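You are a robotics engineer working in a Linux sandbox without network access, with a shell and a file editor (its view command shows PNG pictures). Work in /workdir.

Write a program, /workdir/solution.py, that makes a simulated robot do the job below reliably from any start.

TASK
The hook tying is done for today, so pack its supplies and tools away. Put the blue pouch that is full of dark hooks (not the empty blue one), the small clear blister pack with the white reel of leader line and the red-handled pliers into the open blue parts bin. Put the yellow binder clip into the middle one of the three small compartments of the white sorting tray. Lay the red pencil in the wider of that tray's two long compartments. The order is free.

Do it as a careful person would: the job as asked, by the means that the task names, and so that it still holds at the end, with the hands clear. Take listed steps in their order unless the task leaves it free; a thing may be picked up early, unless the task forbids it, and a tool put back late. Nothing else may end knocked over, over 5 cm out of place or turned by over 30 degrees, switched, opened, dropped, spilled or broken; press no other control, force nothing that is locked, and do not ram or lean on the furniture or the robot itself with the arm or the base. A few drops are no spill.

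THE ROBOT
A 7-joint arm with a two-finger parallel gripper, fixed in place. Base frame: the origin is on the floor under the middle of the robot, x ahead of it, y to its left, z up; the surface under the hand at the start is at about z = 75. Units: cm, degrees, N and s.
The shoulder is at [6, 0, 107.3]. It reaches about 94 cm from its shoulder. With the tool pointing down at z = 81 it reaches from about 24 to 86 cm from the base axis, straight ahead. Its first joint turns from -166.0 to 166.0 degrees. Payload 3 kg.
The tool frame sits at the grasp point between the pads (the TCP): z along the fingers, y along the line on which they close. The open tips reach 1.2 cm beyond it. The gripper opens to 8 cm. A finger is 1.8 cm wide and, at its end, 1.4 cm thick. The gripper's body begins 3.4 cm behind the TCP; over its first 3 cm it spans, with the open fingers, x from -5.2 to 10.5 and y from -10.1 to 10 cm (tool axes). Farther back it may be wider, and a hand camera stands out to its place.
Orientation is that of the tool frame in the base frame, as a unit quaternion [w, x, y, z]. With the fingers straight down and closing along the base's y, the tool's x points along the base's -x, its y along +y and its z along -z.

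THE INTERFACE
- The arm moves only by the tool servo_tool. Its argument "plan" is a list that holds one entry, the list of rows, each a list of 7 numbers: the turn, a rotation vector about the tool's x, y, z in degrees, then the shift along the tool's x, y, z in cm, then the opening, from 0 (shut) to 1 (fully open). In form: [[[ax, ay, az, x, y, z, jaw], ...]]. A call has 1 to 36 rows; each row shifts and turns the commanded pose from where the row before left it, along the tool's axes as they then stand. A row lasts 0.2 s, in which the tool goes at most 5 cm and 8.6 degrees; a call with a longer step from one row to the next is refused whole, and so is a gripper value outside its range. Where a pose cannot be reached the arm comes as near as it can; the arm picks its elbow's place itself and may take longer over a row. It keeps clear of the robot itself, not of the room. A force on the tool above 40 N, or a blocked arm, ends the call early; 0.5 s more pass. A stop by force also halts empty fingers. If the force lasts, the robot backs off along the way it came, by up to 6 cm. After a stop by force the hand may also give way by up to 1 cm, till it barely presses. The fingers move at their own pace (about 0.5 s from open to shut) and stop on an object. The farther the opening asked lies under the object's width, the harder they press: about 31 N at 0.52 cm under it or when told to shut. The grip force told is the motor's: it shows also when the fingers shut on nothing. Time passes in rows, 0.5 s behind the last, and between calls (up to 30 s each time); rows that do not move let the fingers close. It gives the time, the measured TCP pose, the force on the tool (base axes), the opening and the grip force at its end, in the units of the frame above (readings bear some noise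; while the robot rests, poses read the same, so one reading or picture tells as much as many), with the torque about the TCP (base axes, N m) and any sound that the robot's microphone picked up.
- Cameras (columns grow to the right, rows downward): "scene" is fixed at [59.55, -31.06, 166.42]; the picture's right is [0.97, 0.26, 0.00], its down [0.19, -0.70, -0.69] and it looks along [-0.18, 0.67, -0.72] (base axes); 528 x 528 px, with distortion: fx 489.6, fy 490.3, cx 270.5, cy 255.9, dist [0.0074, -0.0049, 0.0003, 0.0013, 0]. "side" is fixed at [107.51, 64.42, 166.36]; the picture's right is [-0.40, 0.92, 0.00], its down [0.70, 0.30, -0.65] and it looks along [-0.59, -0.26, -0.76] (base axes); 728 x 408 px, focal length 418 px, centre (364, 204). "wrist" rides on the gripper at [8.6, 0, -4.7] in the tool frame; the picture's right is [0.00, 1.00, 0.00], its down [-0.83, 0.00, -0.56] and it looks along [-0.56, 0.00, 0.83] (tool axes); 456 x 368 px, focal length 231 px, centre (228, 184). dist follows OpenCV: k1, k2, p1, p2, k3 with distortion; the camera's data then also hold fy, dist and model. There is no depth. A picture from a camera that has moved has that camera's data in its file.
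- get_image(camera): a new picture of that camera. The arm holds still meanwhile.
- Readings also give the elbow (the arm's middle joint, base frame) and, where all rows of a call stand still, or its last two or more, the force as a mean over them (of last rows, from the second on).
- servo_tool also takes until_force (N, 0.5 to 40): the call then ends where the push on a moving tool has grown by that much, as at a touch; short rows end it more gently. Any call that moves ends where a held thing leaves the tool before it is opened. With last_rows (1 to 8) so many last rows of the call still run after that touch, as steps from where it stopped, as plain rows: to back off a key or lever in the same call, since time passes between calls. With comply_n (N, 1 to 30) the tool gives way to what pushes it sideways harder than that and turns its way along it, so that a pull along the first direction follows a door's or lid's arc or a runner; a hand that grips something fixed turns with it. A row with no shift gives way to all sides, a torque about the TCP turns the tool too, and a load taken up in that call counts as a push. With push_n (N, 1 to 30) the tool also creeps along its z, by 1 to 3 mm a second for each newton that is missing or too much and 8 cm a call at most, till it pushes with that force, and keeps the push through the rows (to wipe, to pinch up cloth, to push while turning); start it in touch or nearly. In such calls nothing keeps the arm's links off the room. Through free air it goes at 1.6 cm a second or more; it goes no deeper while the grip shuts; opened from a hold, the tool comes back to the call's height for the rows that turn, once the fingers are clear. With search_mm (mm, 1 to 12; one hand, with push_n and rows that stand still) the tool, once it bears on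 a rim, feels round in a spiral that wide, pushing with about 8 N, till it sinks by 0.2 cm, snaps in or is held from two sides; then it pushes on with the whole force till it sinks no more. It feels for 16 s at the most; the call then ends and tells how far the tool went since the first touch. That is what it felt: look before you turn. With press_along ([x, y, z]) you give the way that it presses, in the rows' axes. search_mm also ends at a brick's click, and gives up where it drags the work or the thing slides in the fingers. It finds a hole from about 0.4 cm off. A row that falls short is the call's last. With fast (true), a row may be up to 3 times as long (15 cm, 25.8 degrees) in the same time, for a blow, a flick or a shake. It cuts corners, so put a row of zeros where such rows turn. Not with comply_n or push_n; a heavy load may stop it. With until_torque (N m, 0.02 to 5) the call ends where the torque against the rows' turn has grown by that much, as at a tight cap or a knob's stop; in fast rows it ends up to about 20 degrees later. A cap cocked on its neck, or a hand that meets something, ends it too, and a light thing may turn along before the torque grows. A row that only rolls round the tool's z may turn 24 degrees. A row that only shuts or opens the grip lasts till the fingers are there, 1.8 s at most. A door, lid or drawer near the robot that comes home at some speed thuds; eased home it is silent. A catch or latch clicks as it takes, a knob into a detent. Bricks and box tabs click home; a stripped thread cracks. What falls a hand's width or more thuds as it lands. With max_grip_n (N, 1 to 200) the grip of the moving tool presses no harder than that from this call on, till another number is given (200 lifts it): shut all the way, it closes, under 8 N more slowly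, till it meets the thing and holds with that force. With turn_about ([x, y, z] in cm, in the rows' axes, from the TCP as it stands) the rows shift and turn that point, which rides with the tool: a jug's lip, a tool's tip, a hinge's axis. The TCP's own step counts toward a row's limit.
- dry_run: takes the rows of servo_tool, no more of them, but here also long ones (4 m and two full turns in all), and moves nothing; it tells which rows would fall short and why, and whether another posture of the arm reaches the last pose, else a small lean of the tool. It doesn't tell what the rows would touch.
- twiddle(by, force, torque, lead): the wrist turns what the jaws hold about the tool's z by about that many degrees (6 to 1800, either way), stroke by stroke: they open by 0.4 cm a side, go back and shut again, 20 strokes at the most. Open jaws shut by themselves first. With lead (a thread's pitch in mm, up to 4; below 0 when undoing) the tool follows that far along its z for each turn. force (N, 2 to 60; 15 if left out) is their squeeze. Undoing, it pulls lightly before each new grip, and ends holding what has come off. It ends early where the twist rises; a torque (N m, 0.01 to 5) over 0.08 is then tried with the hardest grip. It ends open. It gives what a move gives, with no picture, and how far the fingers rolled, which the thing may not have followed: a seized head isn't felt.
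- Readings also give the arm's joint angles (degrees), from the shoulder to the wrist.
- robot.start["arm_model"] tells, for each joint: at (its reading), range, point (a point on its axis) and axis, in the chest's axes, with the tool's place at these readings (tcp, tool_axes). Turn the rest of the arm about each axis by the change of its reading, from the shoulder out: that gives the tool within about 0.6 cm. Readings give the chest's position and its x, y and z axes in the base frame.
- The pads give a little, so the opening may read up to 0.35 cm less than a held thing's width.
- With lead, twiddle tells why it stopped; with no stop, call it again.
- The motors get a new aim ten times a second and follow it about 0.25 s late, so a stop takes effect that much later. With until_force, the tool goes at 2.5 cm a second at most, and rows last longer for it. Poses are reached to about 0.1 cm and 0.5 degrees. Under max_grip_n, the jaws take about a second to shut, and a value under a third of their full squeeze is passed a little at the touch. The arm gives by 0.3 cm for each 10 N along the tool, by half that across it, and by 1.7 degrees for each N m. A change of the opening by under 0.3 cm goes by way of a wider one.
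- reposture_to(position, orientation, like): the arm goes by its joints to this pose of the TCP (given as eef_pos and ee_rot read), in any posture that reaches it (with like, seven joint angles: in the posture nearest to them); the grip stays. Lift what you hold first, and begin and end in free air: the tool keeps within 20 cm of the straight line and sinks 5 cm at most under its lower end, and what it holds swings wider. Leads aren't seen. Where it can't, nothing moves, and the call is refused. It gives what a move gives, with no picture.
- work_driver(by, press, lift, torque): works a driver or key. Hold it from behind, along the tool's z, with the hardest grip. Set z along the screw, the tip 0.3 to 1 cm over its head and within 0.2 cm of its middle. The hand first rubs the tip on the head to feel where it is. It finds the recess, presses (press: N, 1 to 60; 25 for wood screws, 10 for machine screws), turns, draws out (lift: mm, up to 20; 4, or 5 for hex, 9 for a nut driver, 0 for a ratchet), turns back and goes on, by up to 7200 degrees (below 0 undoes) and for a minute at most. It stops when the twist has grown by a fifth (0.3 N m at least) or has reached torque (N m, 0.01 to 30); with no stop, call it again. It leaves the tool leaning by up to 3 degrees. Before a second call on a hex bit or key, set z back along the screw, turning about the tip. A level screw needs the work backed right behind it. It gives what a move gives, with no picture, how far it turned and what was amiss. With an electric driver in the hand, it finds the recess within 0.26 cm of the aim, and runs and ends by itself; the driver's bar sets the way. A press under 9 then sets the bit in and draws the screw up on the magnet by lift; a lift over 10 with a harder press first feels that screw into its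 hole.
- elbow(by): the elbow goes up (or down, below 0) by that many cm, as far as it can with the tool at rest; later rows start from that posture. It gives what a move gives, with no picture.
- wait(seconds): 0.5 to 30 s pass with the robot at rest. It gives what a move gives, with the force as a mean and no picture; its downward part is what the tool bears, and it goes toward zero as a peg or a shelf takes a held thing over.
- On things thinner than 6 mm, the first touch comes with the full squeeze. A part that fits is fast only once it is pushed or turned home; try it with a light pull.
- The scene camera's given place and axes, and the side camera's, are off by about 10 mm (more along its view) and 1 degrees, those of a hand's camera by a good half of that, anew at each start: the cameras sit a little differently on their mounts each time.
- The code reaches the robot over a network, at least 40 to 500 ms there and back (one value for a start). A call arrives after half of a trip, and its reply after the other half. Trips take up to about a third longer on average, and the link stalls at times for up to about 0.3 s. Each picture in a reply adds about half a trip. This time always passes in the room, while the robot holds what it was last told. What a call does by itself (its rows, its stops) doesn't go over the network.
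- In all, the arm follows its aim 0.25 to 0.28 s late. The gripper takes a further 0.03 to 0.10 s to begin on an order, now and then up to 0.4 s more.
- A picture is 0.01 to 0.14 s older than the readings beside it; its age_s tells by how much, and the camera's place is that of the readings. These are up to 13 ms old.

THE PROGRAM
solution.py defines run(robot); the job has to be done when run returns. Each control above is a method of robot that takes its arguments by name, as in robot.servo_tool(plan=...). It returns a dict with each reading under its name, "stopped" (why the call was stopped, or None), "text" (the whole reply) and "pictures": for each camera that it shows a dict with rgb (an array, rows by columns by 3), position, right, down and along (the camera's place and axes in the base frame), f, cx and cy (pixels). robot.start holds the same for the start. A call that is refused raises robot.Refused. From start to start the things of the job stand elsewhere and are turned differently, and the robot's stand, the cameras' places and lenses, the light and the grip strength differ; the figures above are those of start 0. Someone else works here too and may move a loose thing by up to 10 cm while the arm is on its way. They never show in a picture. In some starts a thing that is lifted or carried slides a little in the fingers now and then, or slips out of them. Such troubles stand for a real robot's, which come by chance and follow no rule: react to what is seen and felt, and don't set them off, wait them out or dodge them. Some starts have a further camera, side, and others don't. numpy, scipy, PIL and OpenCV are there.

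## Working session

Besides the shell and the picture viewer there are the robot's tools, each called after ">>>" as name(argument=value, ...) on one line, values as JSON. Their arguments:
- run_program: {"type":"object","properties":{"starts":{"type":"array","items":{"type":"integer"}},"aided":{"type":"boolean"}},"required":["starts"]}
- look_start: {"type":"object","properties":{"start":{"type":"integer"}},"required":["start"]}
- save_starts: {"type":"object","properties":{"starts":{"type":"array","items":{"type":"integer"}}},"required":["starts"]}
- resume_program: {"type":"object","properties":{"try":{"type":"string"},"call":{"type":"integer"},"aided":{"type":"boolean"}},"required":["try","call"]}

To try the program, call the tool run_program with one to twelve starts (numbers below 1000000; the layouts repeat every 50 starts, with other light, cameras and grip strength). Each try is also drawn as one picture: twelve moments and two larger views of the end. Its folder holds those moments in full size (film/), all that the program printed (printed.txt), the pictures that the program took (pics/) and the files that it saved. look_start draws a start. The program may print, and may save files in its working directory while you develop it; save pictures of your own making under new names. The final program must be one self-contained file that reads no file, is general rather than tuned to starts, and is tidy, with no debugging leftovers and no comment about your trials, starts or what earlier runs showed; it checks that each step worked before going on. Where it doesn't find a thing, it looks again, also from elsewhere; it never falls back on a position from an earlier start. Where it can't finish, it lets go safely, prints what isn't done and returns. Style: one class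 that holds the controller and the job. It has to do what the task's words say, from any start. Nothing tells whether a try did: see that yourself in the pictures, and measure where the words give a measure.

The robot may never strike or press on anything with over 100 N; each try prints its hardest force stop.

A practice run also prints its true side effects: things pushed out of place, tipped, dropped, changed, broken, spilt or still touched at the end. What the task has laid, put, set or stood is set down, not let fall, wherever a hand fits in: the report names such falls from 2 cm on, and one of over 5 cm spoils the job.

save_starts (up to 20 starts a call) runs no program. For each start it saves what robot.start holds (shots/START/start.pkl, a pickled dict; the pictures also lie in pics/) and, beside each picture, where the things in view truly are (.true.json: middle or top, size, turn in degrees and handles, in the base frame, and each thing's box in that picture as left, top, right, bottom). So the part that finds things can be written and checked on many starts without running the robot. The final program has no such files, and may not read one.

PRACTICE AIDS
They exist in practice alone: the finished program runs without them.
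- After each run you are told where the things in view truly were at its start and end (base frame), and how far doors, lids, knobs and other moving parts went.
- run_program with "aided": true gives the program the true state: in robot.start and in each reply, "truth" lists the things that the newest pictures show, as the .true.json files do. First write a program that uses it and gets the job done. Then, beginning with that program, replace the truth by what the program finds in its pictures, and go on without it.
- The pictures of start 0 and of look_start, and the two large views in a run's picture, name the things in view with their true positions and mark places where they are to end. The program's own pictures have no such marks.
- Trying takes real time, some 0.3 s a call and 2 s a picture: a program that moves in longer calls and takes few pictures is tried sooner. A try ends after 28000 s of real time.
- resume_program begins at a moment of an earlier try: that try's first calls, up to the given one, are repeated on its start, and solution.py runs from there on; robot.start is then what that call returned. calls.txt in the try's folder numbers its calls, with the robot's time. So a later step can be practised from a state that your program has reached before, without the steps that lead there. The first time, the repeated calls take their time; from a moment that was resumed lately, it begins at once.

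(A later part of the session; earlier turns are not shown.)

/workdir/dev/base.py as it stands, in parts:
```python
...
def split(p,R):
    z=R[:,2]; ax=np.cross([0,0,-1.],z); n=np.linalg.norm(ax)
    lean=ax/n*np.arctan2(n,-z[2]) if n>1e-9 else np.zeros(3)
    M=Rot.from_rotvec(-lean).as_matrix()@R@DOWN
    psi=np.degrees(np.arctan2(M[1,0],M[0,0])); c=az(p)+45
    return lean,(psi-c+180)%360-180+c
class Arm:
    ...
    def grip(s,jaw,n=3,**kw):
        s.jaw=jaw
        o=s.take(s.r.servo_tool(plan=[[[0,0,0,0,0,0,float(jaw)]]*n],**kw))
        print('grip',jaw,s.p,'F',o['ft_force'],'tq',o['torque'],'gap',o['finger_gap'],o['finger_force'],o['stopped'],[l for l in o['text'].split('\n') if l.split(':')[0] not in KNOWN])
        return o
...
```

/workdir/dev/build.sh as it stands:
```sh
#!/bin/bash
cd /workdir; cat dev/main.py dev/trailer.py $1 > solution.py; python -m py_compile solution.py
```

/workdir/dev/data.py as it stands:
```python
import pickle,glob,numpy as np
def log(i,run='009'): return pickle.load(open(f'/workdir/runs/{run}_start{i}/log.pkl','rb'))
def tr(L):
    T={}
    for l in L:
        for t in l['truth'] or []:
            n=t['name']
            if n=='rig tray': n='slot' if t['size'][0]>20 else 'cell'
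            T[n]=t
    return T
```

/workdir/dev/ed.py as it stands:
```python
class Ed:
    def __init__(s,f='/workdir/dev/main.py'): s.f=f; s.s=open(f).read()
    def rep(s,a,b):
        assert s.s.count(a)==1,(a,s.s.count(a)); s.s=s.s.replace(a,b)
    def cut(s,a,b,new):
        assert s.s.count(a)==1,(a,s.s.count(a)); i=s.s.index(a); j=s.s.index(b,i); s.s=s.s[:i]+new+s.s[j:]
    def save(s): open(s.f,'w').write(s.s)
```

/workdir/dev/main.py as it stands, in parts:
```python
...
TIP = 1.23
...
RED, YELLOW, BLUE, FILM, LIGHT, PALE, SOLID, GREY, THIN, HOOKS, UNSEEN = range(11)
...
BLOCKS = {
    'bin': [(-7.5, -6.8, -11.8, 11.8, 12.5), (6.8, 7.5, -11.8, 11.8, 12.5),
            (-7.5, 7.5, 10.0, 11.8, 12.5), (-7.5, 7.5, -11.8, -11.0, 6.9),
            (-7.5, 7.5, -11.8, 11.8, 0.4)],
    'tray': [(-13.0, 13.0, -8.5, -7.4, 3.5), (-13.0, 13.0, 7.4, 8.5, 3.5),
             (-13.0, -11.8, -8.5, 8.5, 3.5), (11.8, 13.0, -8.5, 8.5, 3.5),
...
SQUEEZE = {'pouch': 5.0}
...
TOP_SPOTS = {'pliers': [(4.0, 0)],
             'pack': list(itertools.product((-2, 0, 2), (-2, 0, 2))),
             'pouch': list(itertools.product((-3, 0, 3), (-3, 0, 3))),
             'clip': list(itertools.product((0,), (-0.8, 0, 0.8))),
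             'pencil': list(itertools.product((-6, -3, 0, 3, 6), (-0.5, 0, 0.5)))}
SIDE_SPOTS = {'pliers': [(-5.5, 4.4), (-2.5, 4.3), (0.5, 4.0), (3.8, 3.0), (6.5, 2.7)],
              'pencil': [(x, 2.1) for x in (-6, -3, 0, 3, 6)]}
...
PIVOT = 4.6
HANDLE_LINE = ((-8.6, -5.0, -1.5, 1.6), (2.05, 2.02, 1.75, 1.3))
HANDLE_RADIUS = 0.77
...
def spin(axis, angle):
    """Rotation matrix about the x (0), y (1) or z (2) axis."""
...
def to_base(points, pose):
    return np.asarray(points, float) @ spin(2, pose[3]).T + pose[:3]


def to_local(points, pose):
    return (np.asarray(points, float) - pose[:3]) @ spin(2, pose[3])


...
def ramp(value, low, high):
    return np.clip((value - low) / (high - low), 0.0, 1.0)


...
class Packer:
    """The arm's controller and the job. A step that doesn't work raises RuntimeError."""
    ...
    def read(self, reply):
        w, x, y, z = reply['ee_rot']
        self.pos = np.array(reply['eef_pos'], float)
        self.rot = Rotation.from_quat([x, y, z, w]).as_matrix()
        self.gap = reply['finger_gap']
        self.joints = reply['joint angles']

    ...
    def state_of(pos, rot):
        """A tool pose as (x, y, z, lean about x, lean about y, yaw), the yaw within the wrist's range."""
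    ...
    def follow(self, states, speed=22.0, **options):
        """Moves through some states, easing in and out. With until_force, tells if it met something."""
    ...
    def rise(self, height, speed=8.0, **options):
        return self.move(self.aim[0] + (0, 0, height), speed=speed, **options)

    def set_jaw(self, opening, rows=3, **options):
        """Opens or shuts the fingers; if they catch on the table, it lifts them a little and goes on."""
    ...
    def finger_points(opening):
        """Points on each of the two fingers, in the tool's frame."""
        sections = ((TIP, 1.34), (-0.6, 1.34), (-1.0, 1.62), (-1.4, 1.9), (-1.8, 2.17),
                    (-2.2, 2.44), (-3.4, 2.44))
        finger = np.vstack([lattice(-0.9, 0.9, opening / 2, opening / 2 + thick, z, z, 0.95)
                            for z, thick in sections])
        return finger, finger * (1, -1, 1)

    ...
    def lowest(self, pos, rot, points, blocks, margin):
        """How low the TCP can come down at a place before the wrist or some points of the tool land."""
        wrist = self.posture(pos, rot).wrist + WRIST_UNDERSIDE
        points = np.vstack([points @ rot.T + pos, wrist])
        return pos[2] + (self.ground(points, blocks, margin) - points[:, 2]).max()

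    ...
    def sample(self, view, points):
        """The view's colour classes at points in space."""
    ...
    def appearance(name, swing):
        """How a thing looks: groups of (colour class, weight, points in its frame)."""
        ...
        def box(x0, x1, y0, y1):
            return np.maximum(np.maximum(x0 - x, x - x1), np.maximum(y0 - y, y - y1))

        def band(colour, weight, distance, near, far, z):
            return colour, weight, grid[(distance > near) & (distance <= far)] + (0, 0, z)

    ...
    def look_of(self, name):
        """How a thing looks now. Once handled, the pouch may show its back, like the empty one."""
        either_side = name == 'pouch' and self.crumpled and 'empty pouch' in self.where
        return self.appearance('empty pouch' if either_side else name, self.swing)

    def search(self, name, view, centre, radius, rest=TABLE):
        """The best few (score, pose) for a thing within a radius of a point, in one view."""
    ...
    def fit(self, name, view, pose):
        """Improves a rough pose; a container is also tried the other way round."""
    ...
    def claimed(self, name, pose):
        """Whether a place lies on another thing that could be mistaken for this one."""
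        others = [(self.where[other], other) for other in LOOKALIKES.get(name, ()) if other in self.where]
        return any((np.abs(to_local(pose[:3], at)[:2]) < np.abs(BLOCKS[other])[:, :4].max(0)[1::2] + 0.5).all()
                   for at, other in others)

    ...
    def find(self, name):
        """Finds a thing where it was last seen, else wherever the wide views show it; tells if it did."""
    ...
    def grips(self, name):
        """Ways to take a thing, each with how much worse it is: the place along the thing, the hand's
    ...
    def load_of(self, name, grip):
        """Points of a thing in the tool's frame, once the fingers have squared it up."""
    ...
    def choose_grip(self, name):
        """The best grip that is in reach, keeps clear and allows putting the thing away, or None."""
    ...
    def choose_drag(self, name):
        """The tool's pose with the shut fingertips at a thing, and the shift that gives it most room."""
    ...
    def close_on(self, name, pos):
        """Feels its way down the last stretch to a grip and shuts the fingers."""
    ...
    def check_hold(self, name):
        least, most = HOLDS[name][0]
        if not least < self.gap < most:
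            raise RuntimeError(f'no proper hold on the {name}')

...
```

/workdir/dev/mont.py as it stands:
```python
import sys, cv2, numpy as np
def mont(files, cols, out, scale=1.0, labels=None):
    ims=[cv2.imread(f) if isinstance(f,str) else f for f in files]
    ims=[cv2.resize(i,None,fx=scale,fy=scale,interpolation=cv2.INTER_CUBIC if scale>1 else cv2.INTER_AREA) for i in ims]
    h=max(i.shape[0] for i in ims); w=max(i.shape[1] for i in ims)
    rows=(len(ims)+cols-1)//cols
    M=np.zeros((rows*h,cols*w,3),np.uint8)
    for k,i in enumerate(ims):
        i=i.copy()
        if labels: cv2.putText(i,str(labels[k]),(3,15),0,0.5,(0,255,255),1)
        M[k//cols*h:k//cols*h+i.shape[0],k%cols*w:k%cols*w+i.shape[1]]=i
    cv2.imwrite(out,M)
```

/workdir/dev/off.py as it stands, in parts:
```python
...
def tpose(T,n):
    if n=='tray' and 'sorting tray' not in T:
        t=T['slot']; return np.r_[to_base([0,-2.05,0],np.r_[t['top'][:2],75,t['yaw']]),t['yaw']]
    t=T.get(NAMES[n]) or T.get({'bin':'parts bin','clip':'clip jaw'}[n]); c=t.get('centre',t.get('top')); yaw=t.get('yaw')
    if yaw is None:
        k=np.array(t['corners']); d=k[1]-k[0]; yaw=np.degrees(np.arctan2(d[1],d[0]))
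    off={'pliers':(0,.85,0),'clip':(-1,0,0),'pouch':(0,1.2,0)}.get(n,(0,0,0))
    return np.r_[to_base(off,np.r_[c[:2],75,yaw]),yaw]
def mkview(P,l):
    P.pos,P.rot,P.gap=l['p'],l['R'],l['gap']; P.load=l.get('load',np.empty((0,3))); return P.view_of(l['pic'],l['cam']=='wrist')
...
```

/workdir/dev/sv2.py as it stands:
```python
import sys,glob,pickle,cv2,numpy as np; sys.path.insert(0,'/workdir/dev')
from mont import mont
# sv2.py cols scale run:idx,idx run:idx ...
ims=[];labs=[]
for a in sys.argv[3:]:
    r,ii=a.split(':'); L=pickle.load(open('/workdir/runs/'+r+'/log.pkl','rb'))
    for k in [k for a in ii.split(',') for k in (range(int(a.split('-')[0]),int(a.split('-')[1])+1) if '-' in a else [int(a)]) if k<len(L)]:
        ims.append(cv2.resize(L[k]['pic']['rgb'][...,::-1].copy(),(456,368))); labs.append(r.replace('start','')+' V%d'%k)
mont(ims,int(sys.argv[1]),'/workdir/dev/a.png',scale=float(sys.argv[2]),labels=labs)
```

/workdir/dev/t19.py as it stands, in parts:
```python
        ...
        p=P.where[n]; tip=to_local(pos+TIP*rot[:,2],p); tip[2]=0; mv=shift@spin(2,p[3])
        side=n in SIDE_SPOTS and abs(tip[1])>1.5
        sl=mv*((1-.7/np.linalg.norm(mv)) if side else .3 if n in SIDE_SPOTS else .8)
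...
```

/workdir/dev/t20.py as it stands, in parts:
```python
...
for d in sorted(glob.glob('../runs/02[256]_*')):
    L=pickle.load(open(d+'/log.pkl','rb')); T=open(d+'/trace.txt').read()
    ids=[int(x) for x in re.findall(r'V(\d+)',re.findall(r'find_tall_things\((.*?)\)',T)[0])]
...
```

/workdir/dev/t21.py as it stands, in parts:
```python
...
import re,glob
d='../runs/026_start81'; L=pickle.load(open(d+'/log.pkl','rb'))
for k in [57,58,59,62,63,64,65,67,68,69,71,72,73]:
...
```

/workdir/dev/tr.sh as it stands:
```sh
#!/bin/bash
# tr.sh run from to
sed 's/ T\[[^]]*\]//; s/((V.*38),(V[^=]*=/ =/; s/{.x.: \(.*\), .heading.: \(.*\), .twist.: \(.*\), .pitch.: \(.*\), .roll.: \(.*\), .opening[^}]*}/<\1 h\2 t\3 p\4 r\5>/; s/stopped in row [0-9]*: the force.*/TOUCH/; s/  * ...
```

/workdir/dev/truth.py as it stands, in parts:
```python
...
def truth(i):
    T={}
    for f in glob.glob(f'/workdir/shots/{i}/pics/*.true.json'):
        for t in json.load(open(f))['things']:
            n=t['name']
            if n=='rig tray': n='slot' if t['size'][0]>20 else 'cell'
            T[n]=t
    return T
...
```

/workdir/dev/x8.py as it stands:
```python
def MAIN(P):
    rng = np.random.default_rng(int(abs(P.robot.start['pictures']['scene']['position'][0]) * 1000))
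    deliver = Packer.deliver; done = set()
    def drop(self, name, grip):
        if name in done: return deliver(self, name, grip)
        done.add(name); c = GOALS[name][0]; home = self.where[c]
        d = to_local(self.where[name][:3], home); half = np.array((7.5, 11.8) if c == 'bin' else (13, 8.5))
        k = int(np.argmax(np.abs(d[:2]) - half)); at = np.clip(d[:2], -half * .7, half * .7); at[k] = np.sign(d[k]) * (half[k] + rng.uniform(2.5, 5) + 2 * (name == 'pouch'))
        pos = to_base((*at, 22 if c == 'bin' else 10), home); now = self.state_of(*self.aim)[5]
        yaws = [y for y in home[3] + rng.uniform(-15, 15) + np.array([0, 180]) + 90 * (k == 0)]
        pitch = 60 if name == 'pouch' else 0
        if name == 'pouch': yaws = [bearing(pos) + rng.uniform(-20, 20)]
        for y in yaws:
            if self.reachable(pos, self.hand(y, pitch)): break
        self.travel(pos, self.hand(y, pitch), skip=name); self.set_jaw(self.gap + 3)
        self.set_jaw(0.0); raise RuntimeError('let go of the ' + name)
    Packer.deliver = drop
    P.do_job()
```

```bash
cd /workdir; sed -n '383,390p;405,412p;427,434p;449,458p' /tmp/t26.txt | cut -c1-110; dev/tr.sh 022_start26 | grep -A8 "^> pick(pencil" | cut -c1-110; for r in runs/02[2-6]*; do dev/tr.sh $(basename $r) | grep "^> pick" | grep " t-\?[1-9]" | sed "s/^/$(basename $r) /"; done | head -30; python dev/sv2.py 4 0.8 027_start26:79-82
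```

```text
> pick(pencil,<-6 h180 t0 p0 r0>)
 #282 t540 p[55.55, 40.63, 85.46] g2.59 F[0.2, -0.6, 0.9] q[25, 33, 15, 106, -12, 41, -133] 
 #284 t542 p[55.58, 40.86, 79.78] g2.59 F[0.1, 0.0, -0.3] q[27, 39, 12, 105, -13, 36, -132] 
 #286 t544 p[55.5, 40.75, 77.44] g2.59 F[-0.2, 0.3, -0.4] q[27, 42, 12, 104, -14, 34, -132] 
 #287 t546 p[55.5, 40.71, 76.83] g2.59 F[-0.2, 0.2, 2.0] q[27, 43, 11, 104, -14, 33, -132] TOUCH
 #288 t547 p[55.5, 40.72, 76.84] g2.59 F[-0.6, -0.7, -0.4] q[27, 43, 11, 104, -14, 33, -132] 
 #289 t548 p[55.51, 40.75, 76.98] g0.00 F[-0.5, 0.0, 3.8] q[27, 42, 11, 104, -14, 33, -132] 
! pick RuntimeError('no proper hold on the pencil')
> pick(pencil,<-4 h180 t0 p0 r0>)
 #296 t572 p[56.6, 40.59, 85.25] g2.55 F[0.0, -0.8, 0.7] q[23, 34, 16, 104, -13, 42, -133] 
 #298 t575 p[56.7, 40.66, 79.53] g2.55 F[-0.2, 0.1, 0.0] q[26, 41, 13, 103, -14, 37, -133] 
 #300 t576 p[56.73, 40.71, 77.19] g2.55 F[-0.3, -0.3, 0.2] q[26, 44, 12, 102, -15, 35, -132] 
 #301 t578 p[56.72, 40.72, 76.81] g2.55 F[0.1, -0.8, 0.7] q[26, 44, 12, 101, -15, 35, -132] TOUCH
 #302 t579 p[56.72, 40.73, 76.81] g2.55 F[-0.5, -0.2, 0.7] q[26, 44, 12, 101, -15, 35, -132] 
 #303 t581 p[56.74, 40.76, 77.01] g0.03 F[-0.2, -1.4, 3.2] q[26, 44, 12, 102, -15, 35, -132] 
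! pick RuntimeError('no proper hold on the pencil')
> pick(pencil,<-6 h0 t0 p0 r0>)
 #310 t608 p[56.16, 40.63, 85.17] g2.61 F[0.7, -0.4, 0.2] q[48, 33, -9, 105, 7, 41, 32] 
 #312 t610 p[56.08, 40.55, 79.56] g2.61 F[-0.3, -0.7, -0.1] q[47, 39, -8, 104, 8, 36, 32] 
 #314 t612 p[56.05, 40.56, 77.18] g2.61 F[0.1, 0.7, -0.1] q[46, 42, -8, 103, 9, 34, 31] 
 #315 t614 p[56.15, 40.54, 76.86] g2.61 F[-0.4, 0.8, 0.3] q[46, 43, -7, 103, 9, 33, 31] TOUCH
 #316 t615 p[56.11, 40.63, 76.94] g2.58 F[-0.6, 0.2, 1.3] q[46, 43, -7, 103, 9, 33, 31] 
 #317 t616 p[56.11, 40.62, 76.97] g0.00 F[-0.2, 0.8, 0.6] q[46, 43, -7, 103, 9, 33, 31] 
! pick RuntimeError('no proper hold on the pencil')
> pick(pencil,<-4 h0 t0 p0 r0>)
 #324 t640 p[57.93, 40.49, 85.25] g2.62 F[-0.4, -0.8, 0.7] q[48, 35, -12, 102, 9, 43, 31] 
 #326 t642 p[57.92, 40.33, 79.54] g2.62 F[0.1, 0.3, 0.4] q[47, 41, -10, 101, 10, 38, 30] 
 #328 t644 p[57.85, 40.37, 77.24] g2.62 F[0.5, -0.1, 0.6] q[47, 44, -9, 100, 11, 36, 30] 
 #329 t646 p[57.83, 40.35, 76.41] g2.62 F[0.2, -0.1, 0.4] q[47, 45, -9, 100, 11, 35, 30] 
 #330 t647 p[57.89, 40.33, 76.24] g2.62 F[0.1, -1.0, 1.3] q[47, 45, -9, 99, 11, 35, 30] TOUCH
 #331 t649 p[57.89, 40.33, 76.24] g0.60 F[0.0, 0.5, -0.5] q[47, 45, -9, 99, 11, 35, 30] 
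 #332 t650 p[57.86, 40.33, 78.14] g0.60 F[-0.4, -0.4, -0.2] q[47, 43, -9, 100, 10, 36, 30] 
#333 t654 p[24.33, 59.72, 84.83] g0.60 F[0.5, -0.4, 0.0] q[60, 31, 12, 110, -10, 39, -20] 
#334 t656 p[24.29, 59.76, 84.81] g3.58 F[-0.4, 0.6, 0.7] q[60, 31, 12, 110, -10, 39, -20] ['heard: thud']
> pick(pencil,{'spot': (-6.0, 0), 'heading': 0, 'twist': -30, 'pitch': -10, 'roll': 0, 'opening': 3.8})
 #107 t222 p[55.39, 35.92, 85.3] g3.78 F[-0.2, 0.4, -0.3] q[48, 26, -11, 120, -2, 25, 40] 
 #109 t224 p[55.22, 35.98, 79.68] g3.78 F[0.8, 0.0, 0.2] q[47, 34, -10, 118, -1, 19, 41] 
 #111 t226 p[55.33, 36.01, 77.28] g3.78 F[0.5, -0.9, -0.1] q[47, 37, -10, 117, -1, 17, 41] 
 #112 t228 p[55.27, 36.0, 76.38] g3.78 F[0.7, -0.2, 0.6] q[47, 38, -10, 117, -1, 16, 41] 
 #113 t229 p[55.28, 36.0, 76.39] g3.78 F[-0.5, 0.1, 0.2] q[47, 38, -10, 117, -1, 16, 41] 
 #114 t230 p[55.26, 36.03, 76.46] g0.58 F[-0.5, 1.9, 2.6] q[47, 38, -10, 117, -1, 16, 41] 
 #115 t232 p[55.21, 36.02, 78.49] g0.58 F[-0.3, 0.6, -0.4] q[47, 35, -10, 118, -1, 18, 41] 
> deliver(pencil,{'spot': (-6.0, 0), 'heading': 0, 'twist': -30, 'pitch': -10, 'roll': 0, 'opening': 3.8})
025_start17 > pick(pencil,<-4 h0 t15 p20 r0>)
025_start20 > pick(pencil,<-4 h0 t45 p35 r0>)
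025_start20 > pick(pencil,<6 h0 t30 p10 r0>)
025_start30 > pick(pencil,<6 h0 t-15 p35 r0>)
025_start31 > pick(pencil,<6 h0 t45 p0 r0>)
026_start17 > pick(pencil,<-4 h0 t15 p20 r0>)
026_start31 > pick(pencil,<6 h0 t45 p0 r0>)
026_start67 > pick(pencil,<-4 h0 t30 p20 r0>)
026_start67 > pick(pencil,<0 h0 t15 p10 r0>)
026_start70 > pick(pencil,<-4 h0 t45 p35 r0>)
026_start70 > pick(pencil,<6 h0 t15 p10 r6>)
026_start78 > pick(pencil,<6 h0 t15 p28 r0>)
026_start81 > pick(pencil,<0 h0 t45 p10 r0>)
```

View /workdir/dev/a.png

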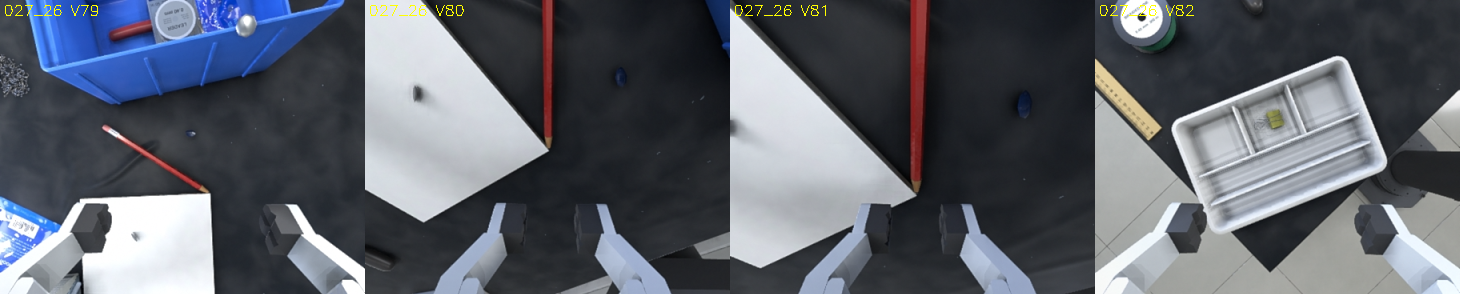

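```bash
cd /workdir; cat > dev/e18.py <<'E'
import sys; sys.path.insert(0,'/workdir/dev')
from ed import Ed
e=Ed()
# ways of lying
e.rep("""# The pliers may lie open: each handle swung out by one of these angles about the pivot.
SWINGS = (0, 4, 8, 12, 16, 20)
""","""# How things may lie: the pliers with each handle swung out about the pivot, the pack turned over.
VARIANTS = {'pliers': (0, 4, 8, 12, 16, 20), 'pack': (0, 180)}
""")
e.rep("        self.swing = 0\n","        self.variant = dict.fromkeys(BLOCKS, 0)\n")
e.rep("def appearance(name, swing):","def appearance(name, variant):")
e.rep("spin(2, -swing)","spin(2, -variant)")
e.rep("""            card, reel = box(-3.1, 3.1, -4.4, 4.4), np.hypot(x, y)
            return [band(LIGHT, 0.8, card, -1.0, 0, 0.3), band(SOLID, -1.0, card, 0, 1.0, 0.3),
""","""            card, reel, z = box(-3.1, 3.1, -4.4, 4.4), np.hypot(x, y), 1.9 if variant else 0.3
            return [band(LIGHT, 0.8, card, -1.0, 0, z), band(SOLID, -1.0, card, 0, 1.0, z),
""")
e.rep("else name, self.swing)","else name, self.variant[name])")
e.cut("        results = []\n        for swing","    def fit(self","""        results = []
        for variant in VARIANTS.get(name, (0,)):
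            self.variant[name] = variant
            results += [(*self.fit(name, view, pose), variant) if score > 0.2 else (0.0, pose, variant)
                        for score, pose in self.search(name, view, centre, radius, rest)[:2]
                        if not self.claimed(name, pose)]
            if any(score > 0.85 for score, _, _ in results):
                break
        score, pose, self.variant[name] = max(results, key=lambda result: result[0], default=(0.0, centre, 0))
        return score, pose

""")
e.rep("""            handle = np.interp(along, *HANDLE_LINE) + (PIVOT - along) * np.tan(np.radians(self.swing))
            return out > handle + HANDLE_RADIUS + 0.25
""","""            return out > np.interp(along, *HANDLE_LINE) + self.splay(along) + HANDLE_RADIUS + 0.25
""")
e.rep("    def straddles(self","""    def splay(self, x):
        \"\"\"How much farther out the pliers' handles lie at a place along them than when shut.\"\"\"
        return max(0.0, PIVOT - x) * np.tan(np.radians(self.variant['pliers']))

    def straddles(self""")
# occlusion by the bin
e.cut("    def refine(self","        stiffness = 0.02",'''    def in_sight(self, view, points):
        """Which points a view shows: those in the picture that neither the hand nor the bin hides."""
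        maps = self.sample(view, points)
        return (maps[:, UNSEEN] < 0.01) & (maps[:, BLUE] - maps[:, FILM] < 0.5)

    def refine(self, name, views, pose, if_hidden=0.0):
        """Fits a thing's look closely to some views, and its height if two show it; gives (score, pose)."""
        terms = []
        for view in views:
            groups = [(c, w, p[self.in_sight(view, to_base(p, pose))], len(p)) for c, w, p in self.look_of(name)]
            if all(len(p) > 0.4 * whole for _, _, p, whole in groups):
                terms.append((view, np.vstack([p for _, _, p, _ in groups]),
                              np.concatenate([np.full(len(p), c) for c, _, p, _ in groups]),
                              np.concatenate([np.full(len(p), w / len(p)) for _, w, p, _ in groups])))
        if not terms:
            return if_hidden, pose
''')
e.rep("score, now = self.refine(name, [view], pose)","score, now = self.refine(name, [view], pose, if_hidden=1.0)")
# twist, bare cloth
e.rep("""            if grip.twist and self.lowest(pos, rot, self.load_of(name, grip), blocks, 0.0) > pos[2] + 1.0:
                if name != 'pencil':
                    continue
                cost += 6
            points = np.vstack([self.body + (0, 0, 0.4), *self.finger_points(grip.opening)])
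""","""            if grip.twist and self.lowest(pos, rot, self.load_of(name, grip), blocks, 0.2) > pos[2] + 1.0:
                continue
            fingers = np.vstack(self.finger_points(grip.opening))
            if name in ('clip', 'pencil'):
                tips = fingers[fingers[:, 2] == TIP] @ rot.T + pos
                cost += 12 * ramp(self.sample(self.close_view, tips)[:, LIGHT].mean(), 0.03, 0.2)
            points = np.vstack([self.body + (0, 0, 0.4), fingers])
""")
e.rep("""        self.close_on(name, pos)
        if name != 'pouch' and self.pos[2] > pos[2] + 0.3:
            self.set_jaw(self.gap + 1.0)
            self.close_on(name, pos)
        self.load = self.load_of(name, grip)
        self.rise(2.0, speed=4.0)
""","""        self.close_on(name, pos, slowly=grip.twist != 0)
        if name != 'pouch' and self.pos[2] > pos[2] + 0.3:
            self.set_jaw(self.gap + 1.0)
            self.close_on(name, pos)
        self.load = self.load_of(name, grip)
        pos, rot = self.aim
        lift = [pos + (0, 0, 0.8), pos + (0, 0, 2.0) + self.way_out()]
        self.follow([self.state_of(at, rot) for at in lift], speed=4.0)
""")
e.rep("def close_on(self, name, pos):","def close_on(self, name, pos, slowly=False):")
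e.rep("""        self.set_jaw(0.0, max_grip_n=SQUEEZE.get(name, 200))
        self.check_hold(name)
""","""        if slowly:
            self.set_jaw(0.0, max_grip_n=GENTLE)
        self.set_jaw(0.0, max_grip_n=GENTLE if name == 'pouch' else FIRM)
        self.check_hold(name)

    def way_out(self):
        \"\"\"The shift that takes a load lying close beside a container out from under its rim.\"\"\"
        for container, size in RIMS.items():
            pose = self.where[container]
            local = to_local(self.load @ self.rot.T + self.pos, pose)[:, :2]
            beyond = np.abs(local) - size
            nearest = beyond.max(1).argmin()
            axis = beyond[nearest].argmax()
            if beyond[nearest, axis] < 1.2 and (np.abs(local.mean(0)) > size).any():
                return spin(2, pose[3])[:, axis] * np.sign(local[nearest, axis]) * (2.2 - beyond[nearest, axis])
        return np.zeros(3)
""")
e.rep("""# How far over the table the fingertips shut, and how hard (N).""","""# How far over the table the fingertips shut.""")
e.rep("""SQUEEZE = {'pouch': 5.0}
# The forces (N) that count as a touch, and with which the fingertips press on a thing.
TOUCH = 3.0
PRESS = 4.0
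""","""# Forces (N): what counts as a touch, how the fingertips press on a thing, and two grips.
TOUCH, PRESS, GENTLE, FIRM = 3.0, 4.0, 5.0, 200.0
""")
e.rep("BIN_INSIDE = (","RIMS = {'bin': (7.5, 11.8), 'tray': (13.0, 8.5)}\nBIN_INSIDE = (")
# pushes
e.rep("""             'clip': list(itertools.product((0,), (-0.8, 0, 0.8))),
""","""             'clip': [(0, 0)],
""")
e.rep("""              'pencil': [(x, 2.1) for x in (-6, -3, 0, 3, 6)]}""","""              'clip': [(-0.6, 2.9), (0.6, 2.9), (2.6, 2.5), (-2.8, 0.0), (-2.8, 1.2)],
              'pencil': [(x, 2.1) for x in (-6, -3, 0, 3, 6)]}""")
e.cut("        for spot in TOP_SPOTS[name]:","    def choose_drag","""        for spot in TOP_SPOTS[name]:
            follows = 0.3 if name in SIDE_SPOTS else 0.8
            yield np.array([*spot, 0.15]), [(move, move * follows) for move in moves]
        for (x, y), side in itertools.product(SIDE_SPOTS.get(name, ()), (1, -1)):
            spot = np.array([x, side * (y + self.splay(x) * (name == 'pliers')), 0.3 * BLOCKS[name][0][4]])
            inward = np.array([0, -side, 0]) if y > 2 else np.array([1, 0, 0])
            yield spot, [(move, move * (1 - 0.7 / np.linalg.norm(move))) for move in moves
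                         if move @ inward > 0.85 * np.linalg.norm(move)]

""")
e.save()
E
python dev/e18.py; grep -n "swing" dev/main.py; cat > dev/t22.py <<'E'
from off import *
import glob,re
# grips for the pencil and clip at their first choice in logged runs
seen=set()
for r in sorted(glob.glob('/workdir/runs/02[1-6]_start*'),reverse=True):
    s=int(r.split('start')[1])%50
    if s in seen: continue
    tr=open(r+'/trace.txt').read()
    i=tr.find('> choose_grip(pencil')
    if i<0: continue
    seen.add(s)
    v=int(re.findall(r'match\(pencil,V(\d+)',tr[:i])[-1]); L=pickle.load(open(r+'/log.pkl','rb'))
    P=Packer(); P.where=dict(L[v+1]['where']); P.mount=L[v]['mount']; P.close_view=mkview(P,L[v]); P.packed={'pliers','pack','pouch','clip'}
    m=re.search(r'find_tall_things.*= (.*)',tr).group(1)
    for a,b in re.findall(r'\(\[([^\]]*)\],\(([^)]*)\)\)',m): P.tall.append((np.array(a.split(),float),tuple(float(x) for x in b.split(','))))
    g=P.choose_grip('pencil'); old=re.search(r'choose_grip = (.*)',tr[i:]).group(1)
    old=re.findall(r'-?[\d.]+',old)[:-1]
    print(s,old,g and [g.x,g.heading,g.twist,g.pitch,g.roll],flush=True)
E
cd dev; export OMP_NUM_THREADS=1 OPENBLAS_NUM_THREADS=1; time python t22.py | tr -d "'"
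```

```text
31 [0, 0, 45, 10, 0] [6, 0, 45, 0, 0]
28 [6, 0, 15, 28, 0] [6, 0, 15, 28, 0]
20 [-4, 0, 45, 35, 0] [4, 0, 45, 20, 6]
17 [-4, 0, 30, 20, 0] [6, 0, 45, 0, 0]
33 [6, 0, 0, 0, 0] [6, 0, 0, 0, 0]
32 [-6, 180, 0, 0, 0] [-6, 180, 0, 0, 0]
30 [6, 0, -15, 35, 0] None
34 [-6.0, 0, 180, 0, 0, 0] [-6, 180, 0, 0, 0]
29 [6.0, 0, 0, 0, 0, 0] [6, 0, 0, 0, 0]
27 [-6.0, 0, 180, 0, 0, 0] [-6, 180, 0, 0, 0]
26 [-6.0, 0, 0, -30, -10, 0] [-6, 180, -15, 10, 0]
25 [6.0, 0, 0, 0, 0, 0] [6, 0, 0, 0, 0]
real	1m11.367s
user	1m9.515s
sys	0m0.789s
```

```bash
cd /workdir; for r in 025_start30 025_start31 025_start17 025_start20; do dev/tr.sh $r | grep -B3 -A9 "^> choose_grip(pencil" | grep "match\|> pick\|^ #.*g0\.[4-7]" | cut -c1-120; done; ls runs | grep -c 021
```

```text
 match(pencil,V37,[ 76.55 -34.87 75. 92. ],14) = (0.64,[ 76.5 -35.1 75. 91.06])
> pick(pencil,<6 h0 t-15 p35 r0>)
 #114 t247 p[76.45, -28.19, 76.57] g0.60 F[-1.4, -0.3, 2.2] q[-10, 65, -7, 64, -35, 56, -68] 
 match(pencil,V48,[ 73.73 45.54 75. 168. ],14) = (1.01,[ 73.56 45.55 75. 169. ])
> pick(pencil,<6 h0 t45 p0 r0>)
 #170 t388 p[67.84, 46.71, 76.3] g0.68 F[0.3, 0.1, -0.5] q[30, 68, 11, 56, -12, 56, -171] 
 #171 t390 p[67.91, 46.84, 78.19] g0.68 F[-0.3, -0.7, 0.8] q[30, 66, 11, 57, -12, 57, -171] 
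 match(pencil,V52,[ 70.42 47.33 75. 160. ],14) = (0.97,[ 71.14 48.6 75. 159.34])
> pick(pencil,<-4 h0 t15 p20 r0>)
 #183 t433 p[74.72, 47.19, 76.47] g0.60 F[-0.4, -0.2, 0.1] q[36, 75, 0, 46, -18, 44, -126] 
 match(pencil,V43,[ 82.44 37.92 75. 128. ],14) = (0.63,[ 82.11 38.33 75. 127.55])
> pick(pencil,<-4 h0 t45 p35 r0>)
 match(pencil,V47,[ 82.22 38.13 75.22 127.48],14) = (0.94,[ 81.94 37.38 75. 146.67])
> pick(pencil,<6 h0 t30 p10 r0>)
5
```

```bash
cd /workdir; python dev/sv2.py 4 0.8 025_start30:37 025_start31:48 025_start17:52 025_start20:43; cat dev/truth.py; ls shots
```

```text
import pickle,json,glob
def truth(i):
    T={}
    for f in glob.glob(f'/workdir/shots/{i}/pics/*.true.json'):
        for t in json.load(open(f))['things']:
            n=t['name']
            if n=='rig tray': n='slot' if t['size'][0]>20 else 'cell'
            T[n]=t
    return T
def start(i): return pickle.load(open(f'/workdir/shots/{i}/start.pkl','rb'))
0
1
10
11
12
13
14
15
16
17
18
19
2
20
21
22
23
24
25
26
27
28
29
3
30
31
32
33
34
4
5
6
7
8
9
```

View /workdir/dev/a.png

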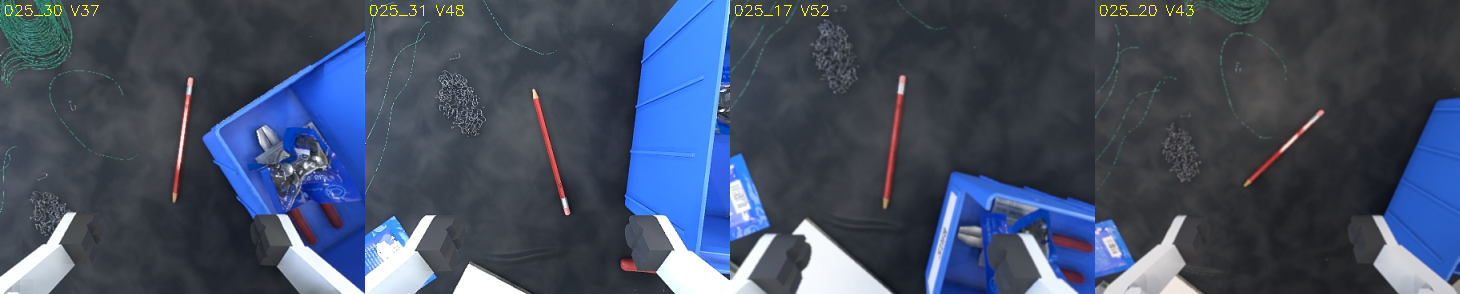

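```bash
cd /workdir/dev; cat >> off.py <<'E'
_P0=Packer
def Packer():
    P=_P0(); P.close_view=SimpleNamespace(maps=np.zeros((8,8,UNSEEN+1),np.float32),on_wrist=False,eye=np.array([50,0,300.]),axes=np.diag([1,-1,-1.]),focal=np.ones(2),centre=np.ones(2)*4,dist=None); return P
E
cat > t23.py <<'E'
from off import *
from truth import truth
for i in range(int(sys.argv[1]),35,2):
    T=truth(i); P=Packer(); out=[]
    try:
        for n in ('bin','tray','pencil'): P.where[n]=tpose(T,n)
    except Exception as e: print(i,'?',list(T)[:0]); continue
    g=P.choose_grip('pencil')
    if g is None or g.twist: print(i,g and [g.x,g.heading,g.twist,g.pitch,g.roll], g is None and P.choose_drag('pencil')[::2])
E
export OMP_NUM_THREADS=1 OPENBLAS_NUM_THREADS=1; sed -i 's/side=n in SIDE_SPOTS and abs(tip\[1\])>1.5/side=n in SIDE_SPOTS and (abs(tip[1])>1.5 or n=="clip" and tip[0]<-2)/' t19.py; (python t23.py 0; python t19.py 1 25 clip) > o1.txt 2>&1 & (python t23.py 1; python t19.py 2 25 pencil) > o2.txt 2>&1; wait; cat o1.txt o2.txt
```

```text
0 [6, 0, 15, 20, 6] False
12 ? []
20 ? []
22 ? []
24 [6, 0, 30, 35, 0] False
26 [6, 0, -15, 10, 0] False
28 [6, 0, 15, 28, 0] False
30 None (array([ 77.03, -28.71,  76.67]), array([2.42, 4.37, 0.  ]))
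clip [(0.2, 'tG', 2), (0.2, 'tsG', 4), (0.8, 'tG', 2)]
17 [6, 0, 45, 0, 0] False
25 ? []
27 ? []
31 ? []
pencil [(2.0, 'tG', 17)]
```

```bash
cd /workdir/dev; python - <<'E'
from ed import Ed
e=Ed()
e.rep("             'clip': [(0, 0)],\n","")
e.rep("for spot in TOP_SPOTS[name]:","for spot in TOP_SPOTS.get(name, ()):")
e.save()
E
cat > /tmp/a.py <<'E'
exec(open('/workdir/dev/off.py').read())
P=Packer(); P.where['tray']=np.array([49.75,46.74,75,253.3]); P.where['bin']=np.array([40,-43,75,306.]); P.where['clip']=np.array([51.19,29.62,75,345.])
print(to_local(P.where['clip'][:3],P.where['tray']), P.choose_grip('clip'))
pos,rot,shift=P.choose_drag('clip'); print(to_local(pos+TIP*rot[:,2],P.where['clip']),shift@spin(2,345),P.state_of(pos,rot))
E
export OMP_NUM_THREADS=1 OPENBLAS_NUM_THREADS=1; python /tmp/a.py;  python t19.py 1 60 clip; grep -n "clip" /tmp/t3.txt | grep "match\|choose_drag" | cut -c1-130; grep "match(tray" /tmp/t3.txt | tail -1
```

```text
[15.98  6.3   0.  ] None
[-2.8  1.2  0.6] [ 5. -0.  0.] [48.8  31.5  76.83  0.    0.   60.  ]
clip [(0.2, 'sG', 2), (0.2, 'sssG', 7), (0.2, 'sssss', 8), (0.7, 'ssG', 3), (0.8, 'sssss', 9), (1.1, 'ssG', 4)]
285: match(clip,V64,[ 29.36 41.01 75. 270. ],14) = (1.00,[ 29.25 40.81 75. 279.68])
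311: match(clip,V68,[ 27.88 41.49 74.64 279.8 ],14) = (0.98,[20.95 44.85 75. 79.89])
313: match(clip,V69,[20.95 44.85 75. 79.89],14) = (0.98,[20.94 44.89 75. 78.64])
317: choose_drag(clip) = ([21.73 44.74 76.38],R,[ 3.75 -3.3 0. ])
333: match(clip,V71,[22.82 43.24 75. 78.64],14) = (1.00,[20.8 45.44 75. 79.23])
337: choose_drag(clip) = ([21.59 45.29 76.38],R,[ 3.79 -3.27 0. ])
353: match(clip,V73,[22.7 43.81 75. 79.23],14) = (1.00,[20.73 46.16 75. 81.61])
357: choose_drag(clip) = ([21.52 46.04 76.38],R,[ 3.92 -3.11 0. ])
374: match(clip,V75,[22.69 44.61 75. 81.61],14) = (0.99,[20.58 47.07 75. 79.35])
378: choose_drag(clip) = ([21.37 46.92 76.38],R,[ 3.79 -3.26 0. ])
395: match(clip,V77,[22.48 45.44 75. 79.35],14) = (0.99,[20.58 47.12 75. 80.35])
399: choose_drag(clip) = ([21.37 46.99 76.38],R,[ 3.85 -3.19 0. ])
416: match(clip,V79,[ 14.1 57.86 74.98 241.51],11,75.40) = (0.00,[10.35 51.36 75.4 60. ])
420: match(clip,V80,[ 14.14 57.87 74.93 241.51],11,75.40) = (0.70,[20.87 47.53 75.4 72.57])
424: match(clip,V81,[ 14.12 57.85 74.95 241.52],11,75.40) = (0.82,[20.97 47.66 75.4 71.83])
557: match(clip,V108,[22.51 45.52 75. 80.35],14) = (1.00,[21.13 46.97 75. 80.98])
561: choose_drag(clip) = ([21.92 46.85 76.38],R,[ 3.88 -3.15 0. ])
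578: match(clip,V110,[23.07 45.4 75. 80.98],14) = (0.98,[21.18 47.11 75. 84.14])
582: choose_drag(clip) = ([21.97 47.03 76.38],R,[ 4.05 -2.93 0. ])
598: match(clip,V112,[23.2 45.64 75. 84.14],14) = (0.99,[21.19 47.17 75. 84.61])
602: choose_drag(clip) = ([21.98 47.1 76.38],R,[ 4.08 -2.9 0. ])
618: match(clip,V114,[23.23 45.72 75. 84.61],14) = (1.01,[21.25 47.37 75. 85.67])
622: choose_drag(clip) = ([22.04 47.31 76.38],R,[ 4.13 -2.82 0. ])
638: match(clip,V116,[23.31 45.96 75. 85.67],14) = (0.99,[21.28 47.72 75. 90.13])
642: choose_drag(clip) = ([22.08 47.72 76.38],R,[ 3.54 -3.53 0. ])
658: match(clip,V118,[23.05 45.95 75. 90.13],14) = (1.01,[21.34 47.79 75. 90.29])
662: choose_drag(clip) = ([22.14 47.79 76.38],R,[ 4.34 -2.48 0. ])
679: match(clip,V120,[ 14.12 57.87 74.99 241.48],11,75.40) = (0.00,[ 7.87 65.87 75.4 330. ])
683: match(clip,V121,[ 14.15 57.89 74.96 241.5 ],11,75.40) = (0.45,[21.11 49.18 75.4 69.4 ])
687: match(clip,V122,[ 14.14 57.84 74.94 241.56],11,75.40) = (0.52,[21.27 49.14 75.4 83.85])
 match(tray,V122,[ 14.15 57.89 74.96 241.5 ],12) = (1.00,[ 14.14 57.84 74.94 241.56])
```

```bash
cd /workdir; dev/build.sh dev/x8.py
```

```text
(no output)
```

>>> run_program(starts=[3,23,30,12], aided=true)

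```text
start 3: the program ran to its end; ended at 816 s after 386 calls; force stops 0; side effects: none; picture: runs/028_start3/film.png
truly, at the start (base frame, cm): hook pouch middle [57.5, 53.2, 76.0]; blue bin top [59.5, 9.9, 75.4], turned -149.0 degrees; leader line pack middle [38.0, 48.0, 76.0], turned 132.0 degrees; binder clip middle [29.3, 39.6, 75.4], turned -80.0 degrees; rig tray top [10.7, 59.6, 75.4], turned -119.0 degrees; pliers middle [46.8, 32.4, 75.8], turned -36.0 degrees; pencil middle [75.7, 37.4, 75.4], turned -165.0 degrees; rig tray top [15.9, 56.8, 75.4], turned -119.0 degrees; sorting tray middle [14.0, 57.8, 76.7], turned -119.0 degrees
truly, at the end (base frame, cm): hook pouch middle [57.8, 12.4, 80.4]; blue bin top [59.5, 9.9, 75.4], turned -149.0 degrees; leader line pack middle [56.9, 12.0, 77.8], turned -148.0 degrees; binder clip middle [10.7, 59.9, 75.8], turned 153.0 degrees; rig tray top [10.9, 60.1, 75.4], turned -119.0 degrees; pliers middle [58.5, 10.3, 76.2], turned -52.0 degrees; pencil middle [16.4, 57.5, 75.8], turned -119.0 degrees; rig tray top [16.1, 57.2, 75.4], turned -119.0 degrees; clip jaw middle [11.6, 59.5, 76.3], turned to -0.0 degrees (shut 0.0, open 24.0); sorting tray middle [14.2, 58.3, 76.7], turned -119.0 degrees
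truly, parts that move: clip jaw turns from 0 (shut) to 24 (open) degrees: -0 at the start, -0 to -0 on the way, -0 at the end
Trouble: let go of the pliers
Trouble: stopped in row 5: the held thing left the tool; the commanded pose is now the measured one
Trouble: let go of the pack
Trouble: let go of the pouch
Trouble: the pouch did not stay in place
Trouble: let go of the clip
Trouble: let go of the pencil
Trouble: a finger landed on something beside the pencil
Trouble: a finger landed on something beside the pencil
Trouble: a finger landed on something beside the pencil
Trouble: a finger landed on something beside the pencil
Trouble: a finger landed on something beside the pencil
Trouble: a finger landed on something beside the pencil
Trouble: a finger landed on something beside the pencil
Trouble: a finger landed on something beside the pencil
Everything is put away.

start 23: the program ran to its end; ended at 634 s after 314 calls; force stops 0; side effects: none; picture: runs/028_start23/film.png
truly, at the start (base frame, cm): hook pouch middle [78.3, 6.9, 76.0]; blue bin top [56.5, -33.6, 75.4], turned -35.0 degrees; leader line pack middle [42.2, 25.6, 76.0], turned 106.0 degrees; binder clip middle [42.7, -4.8, 75.4], turned -23.0 degrees; rig tray top [46.1, 47.8, 75.4], turned -107.0 degrees; pliers middle [54.7, -2.4, 75.8], turned -92.0 degrees; pencil middle [85.2, -14.4, 75.4], turned -86.0 degrees; rig tray top [51.7, 46.1, 75.4], turned -107.0 degrees; parts bin middle [56.5, -33.6, 81.2], turned -35.0 degrees; clip jaw middle [41.7, -4.4, 75.9], turned to -0.0 degrees (shut 0.0, open 24.0)
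truly, at the end (base frame, cm): hook pouch middle [57.1, -34.9, 79.6]; blue bin top [56.9, -33.7, 75.4], turned -37.0 degrees; leader line pack middle [54.2, -35.1, 77.8], turned 53.0 degrees; binder clip middle [46.6, 47.7, 75.8], turned -17.0 degrees; rig tray top [46.1, 47.8, 75.4], turned -107.0 degrees; pliers middle [55.9, -33.6, 76.2], turned -127.0 degrees; pencil middle [52.0, 46.5, 75.8], turned -107.0 degrees; rig tray top [51.7, 46.1, 75.4], turned -107.0 degrees; clip jaw middle [45.6, 48.0, 76.3], turned to -0.0 degrees (shut 0.0, open 24.0); sorting tray middle [49.7, 46.7, 76.7], turned -107.0 degrees
truly, parts that move: clip jaw turns from 0 (shut) to 24 (open) degrees: -0 at the start, -0 to -0 on the way, -0 at the end
Trouble: let go of the pliers
Trouble: the pack did not stay in place
Trouble: let go of the pack
Trouble: no proper hold on the pack
Trouble: a finger landed on something beside the pack
Trouble: stopped in row 6: the held thing left the tool; the commanded pose is now the measured one
Trouble: let go of the clip
Trouble: let go of the pencil
Everything is put away.

start 30: the program ran to its end; ended at 681 s after 329 calls; force stops 0; side effects: blue bin was pushed out of place; picture: runs/028_start30/film.png
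truly, at the start (base frame, cm): hook pouch middle [78.3, 6.9, 76.0]; blue bin top [61.0, -32.6, 75.4], turned 42.0 degrees; leader line pack middle [59.8, 3.7, 76.0], turned -30.0 degrees; binder clip middle [41.8, 13.1, 75.4], turned -116.0 degrees; rig tray top [55.2, 44.1, 75.4], turned 98.0 degrees; pliers middle [43.1, -5.2, 75.8], turned 59.0 degrees; pencil middle [76.5, -35.5, 75.4], turned 91.0 degrees; rig tray top [49.3, 43.3, 75.4], turned 98.0 degrees; clip jaw middle [42.2, 14.0, 75.9], turned to -0.0 degrees (shut 0.0, open 24.0); foam board middle [77.0, 9.7, 75.3], turned -99.0 degrees
truly, at the end (base frame, cm): hook pouch middle [68.3, -42.3, 77.3]; blue bin top [73.4, -47.2, 75.4], turned 38.0 degrees; leader line pack middle [73.5, -47.7, 77.9], turned -143.0 degrees; binder clip middle [55.0, 44.4, 75.8], turned 101.0 degrees; rig tray top [55.4, 44.2, 75.4], turned 99.0 degrees; pliers middle [73.6, -48.8, 76.2], turned -52.0 degrees; pencil middle [49.4, 43.3, 75.8], turned 99.0 degrees; rig tray top [49.5, 43.3, 75.4], turned 99.0 degrees; sorting tray middle [51.6, 43.6, 76.7], turned 99.0 degrees; clip jaw middle [55.2, 43.4, 76.3], turned to -0.0 degrees (shut 0.0, open 24.0)
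truly, parts that move: clip jaw turns from 0 (shut) to 24 (open) degrees: -0 at the start, -0 to -0 on the way, -0 at the end
Trouble: let go of the pliers
Trouble: stopped in row 5: the held thing left the tool; the commanded pose is now the measured one
Trouble: the bin did not stay in place
Trouble: let go of the pack
Trouble: a finger landed on something beside the pack
Trouble: the arm fell short
Trouble: let go of the clip
Trouble: let go of the pencil
Everything is put away.

start 12: the program ran to its end; ended at 726 s after 316 calls; force stops 0; side effects: none; picture: runs/028_start12/film.png
truly, at the start (base frame, cm): hook pouch middle [56.8, -54.0, 76.0]; leader line pack middle [47.5, -34.6, 76.0], turned -42.0 degrees; binder clip middle [43.4, -26.1, 75.4], turned -11.0 degrees; rig tray top [64.5, -10.0, 75.4], turned 51.0 degrees; pliers middle [28.5, -45.2, 75.8], turned -49.0 degrees; pencil middle [54.8, -70.6, 75.4], turned 132.0 degrees; rig tray top [59.9, -6.3, 75.4], turned 51.0 degrees; clip jaw middle [42.4, -25.9, 75.9], turned to -0.0 degrees (shut 0.0, open 24.0)
truly, at the end (base frame, cm): hook pouch middle [19.3, -77.4, 78.3]; leader line pack middle [14.8, -73.3, 77.8], turned -51.0 degrees; binder clip middle [64.2, -10.1, 75.8], turned -131.0 degrees; rig tray top [64.5, -10.0, 75.4], turned 51.0 degrees; pliers middle [12.5, -72.1, 76.2], turned -51.0 degrees; pencil middle [60.5, -5.7, 75.8], turned -129.0 degrees; rig tray top [59.9, -6.3, 75.4], turned 51.0 degrees; sorting tray middle [61.5, -7.6, 76.7], turned 51.0 degrees; clip jaw middle [64.9, -9.3, 76.3], turned to -0.0 degrees (shut 0.0, open 24.0)
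truly, parts that move: clip jaw turns from 0 (shut) to 24 (open) degrees: -0 at the start, -0 to -0 on the way, -0 at the end
Trouble: let go of the pliers
Trouble: let go of the pack
Trouble: no proper hold on the pack
Trouble: the arm fell short
Trouble: let go of the clip
Trouble: no proper hold on the clip
Trouble: let go of the pencil
Everything is put away.
```

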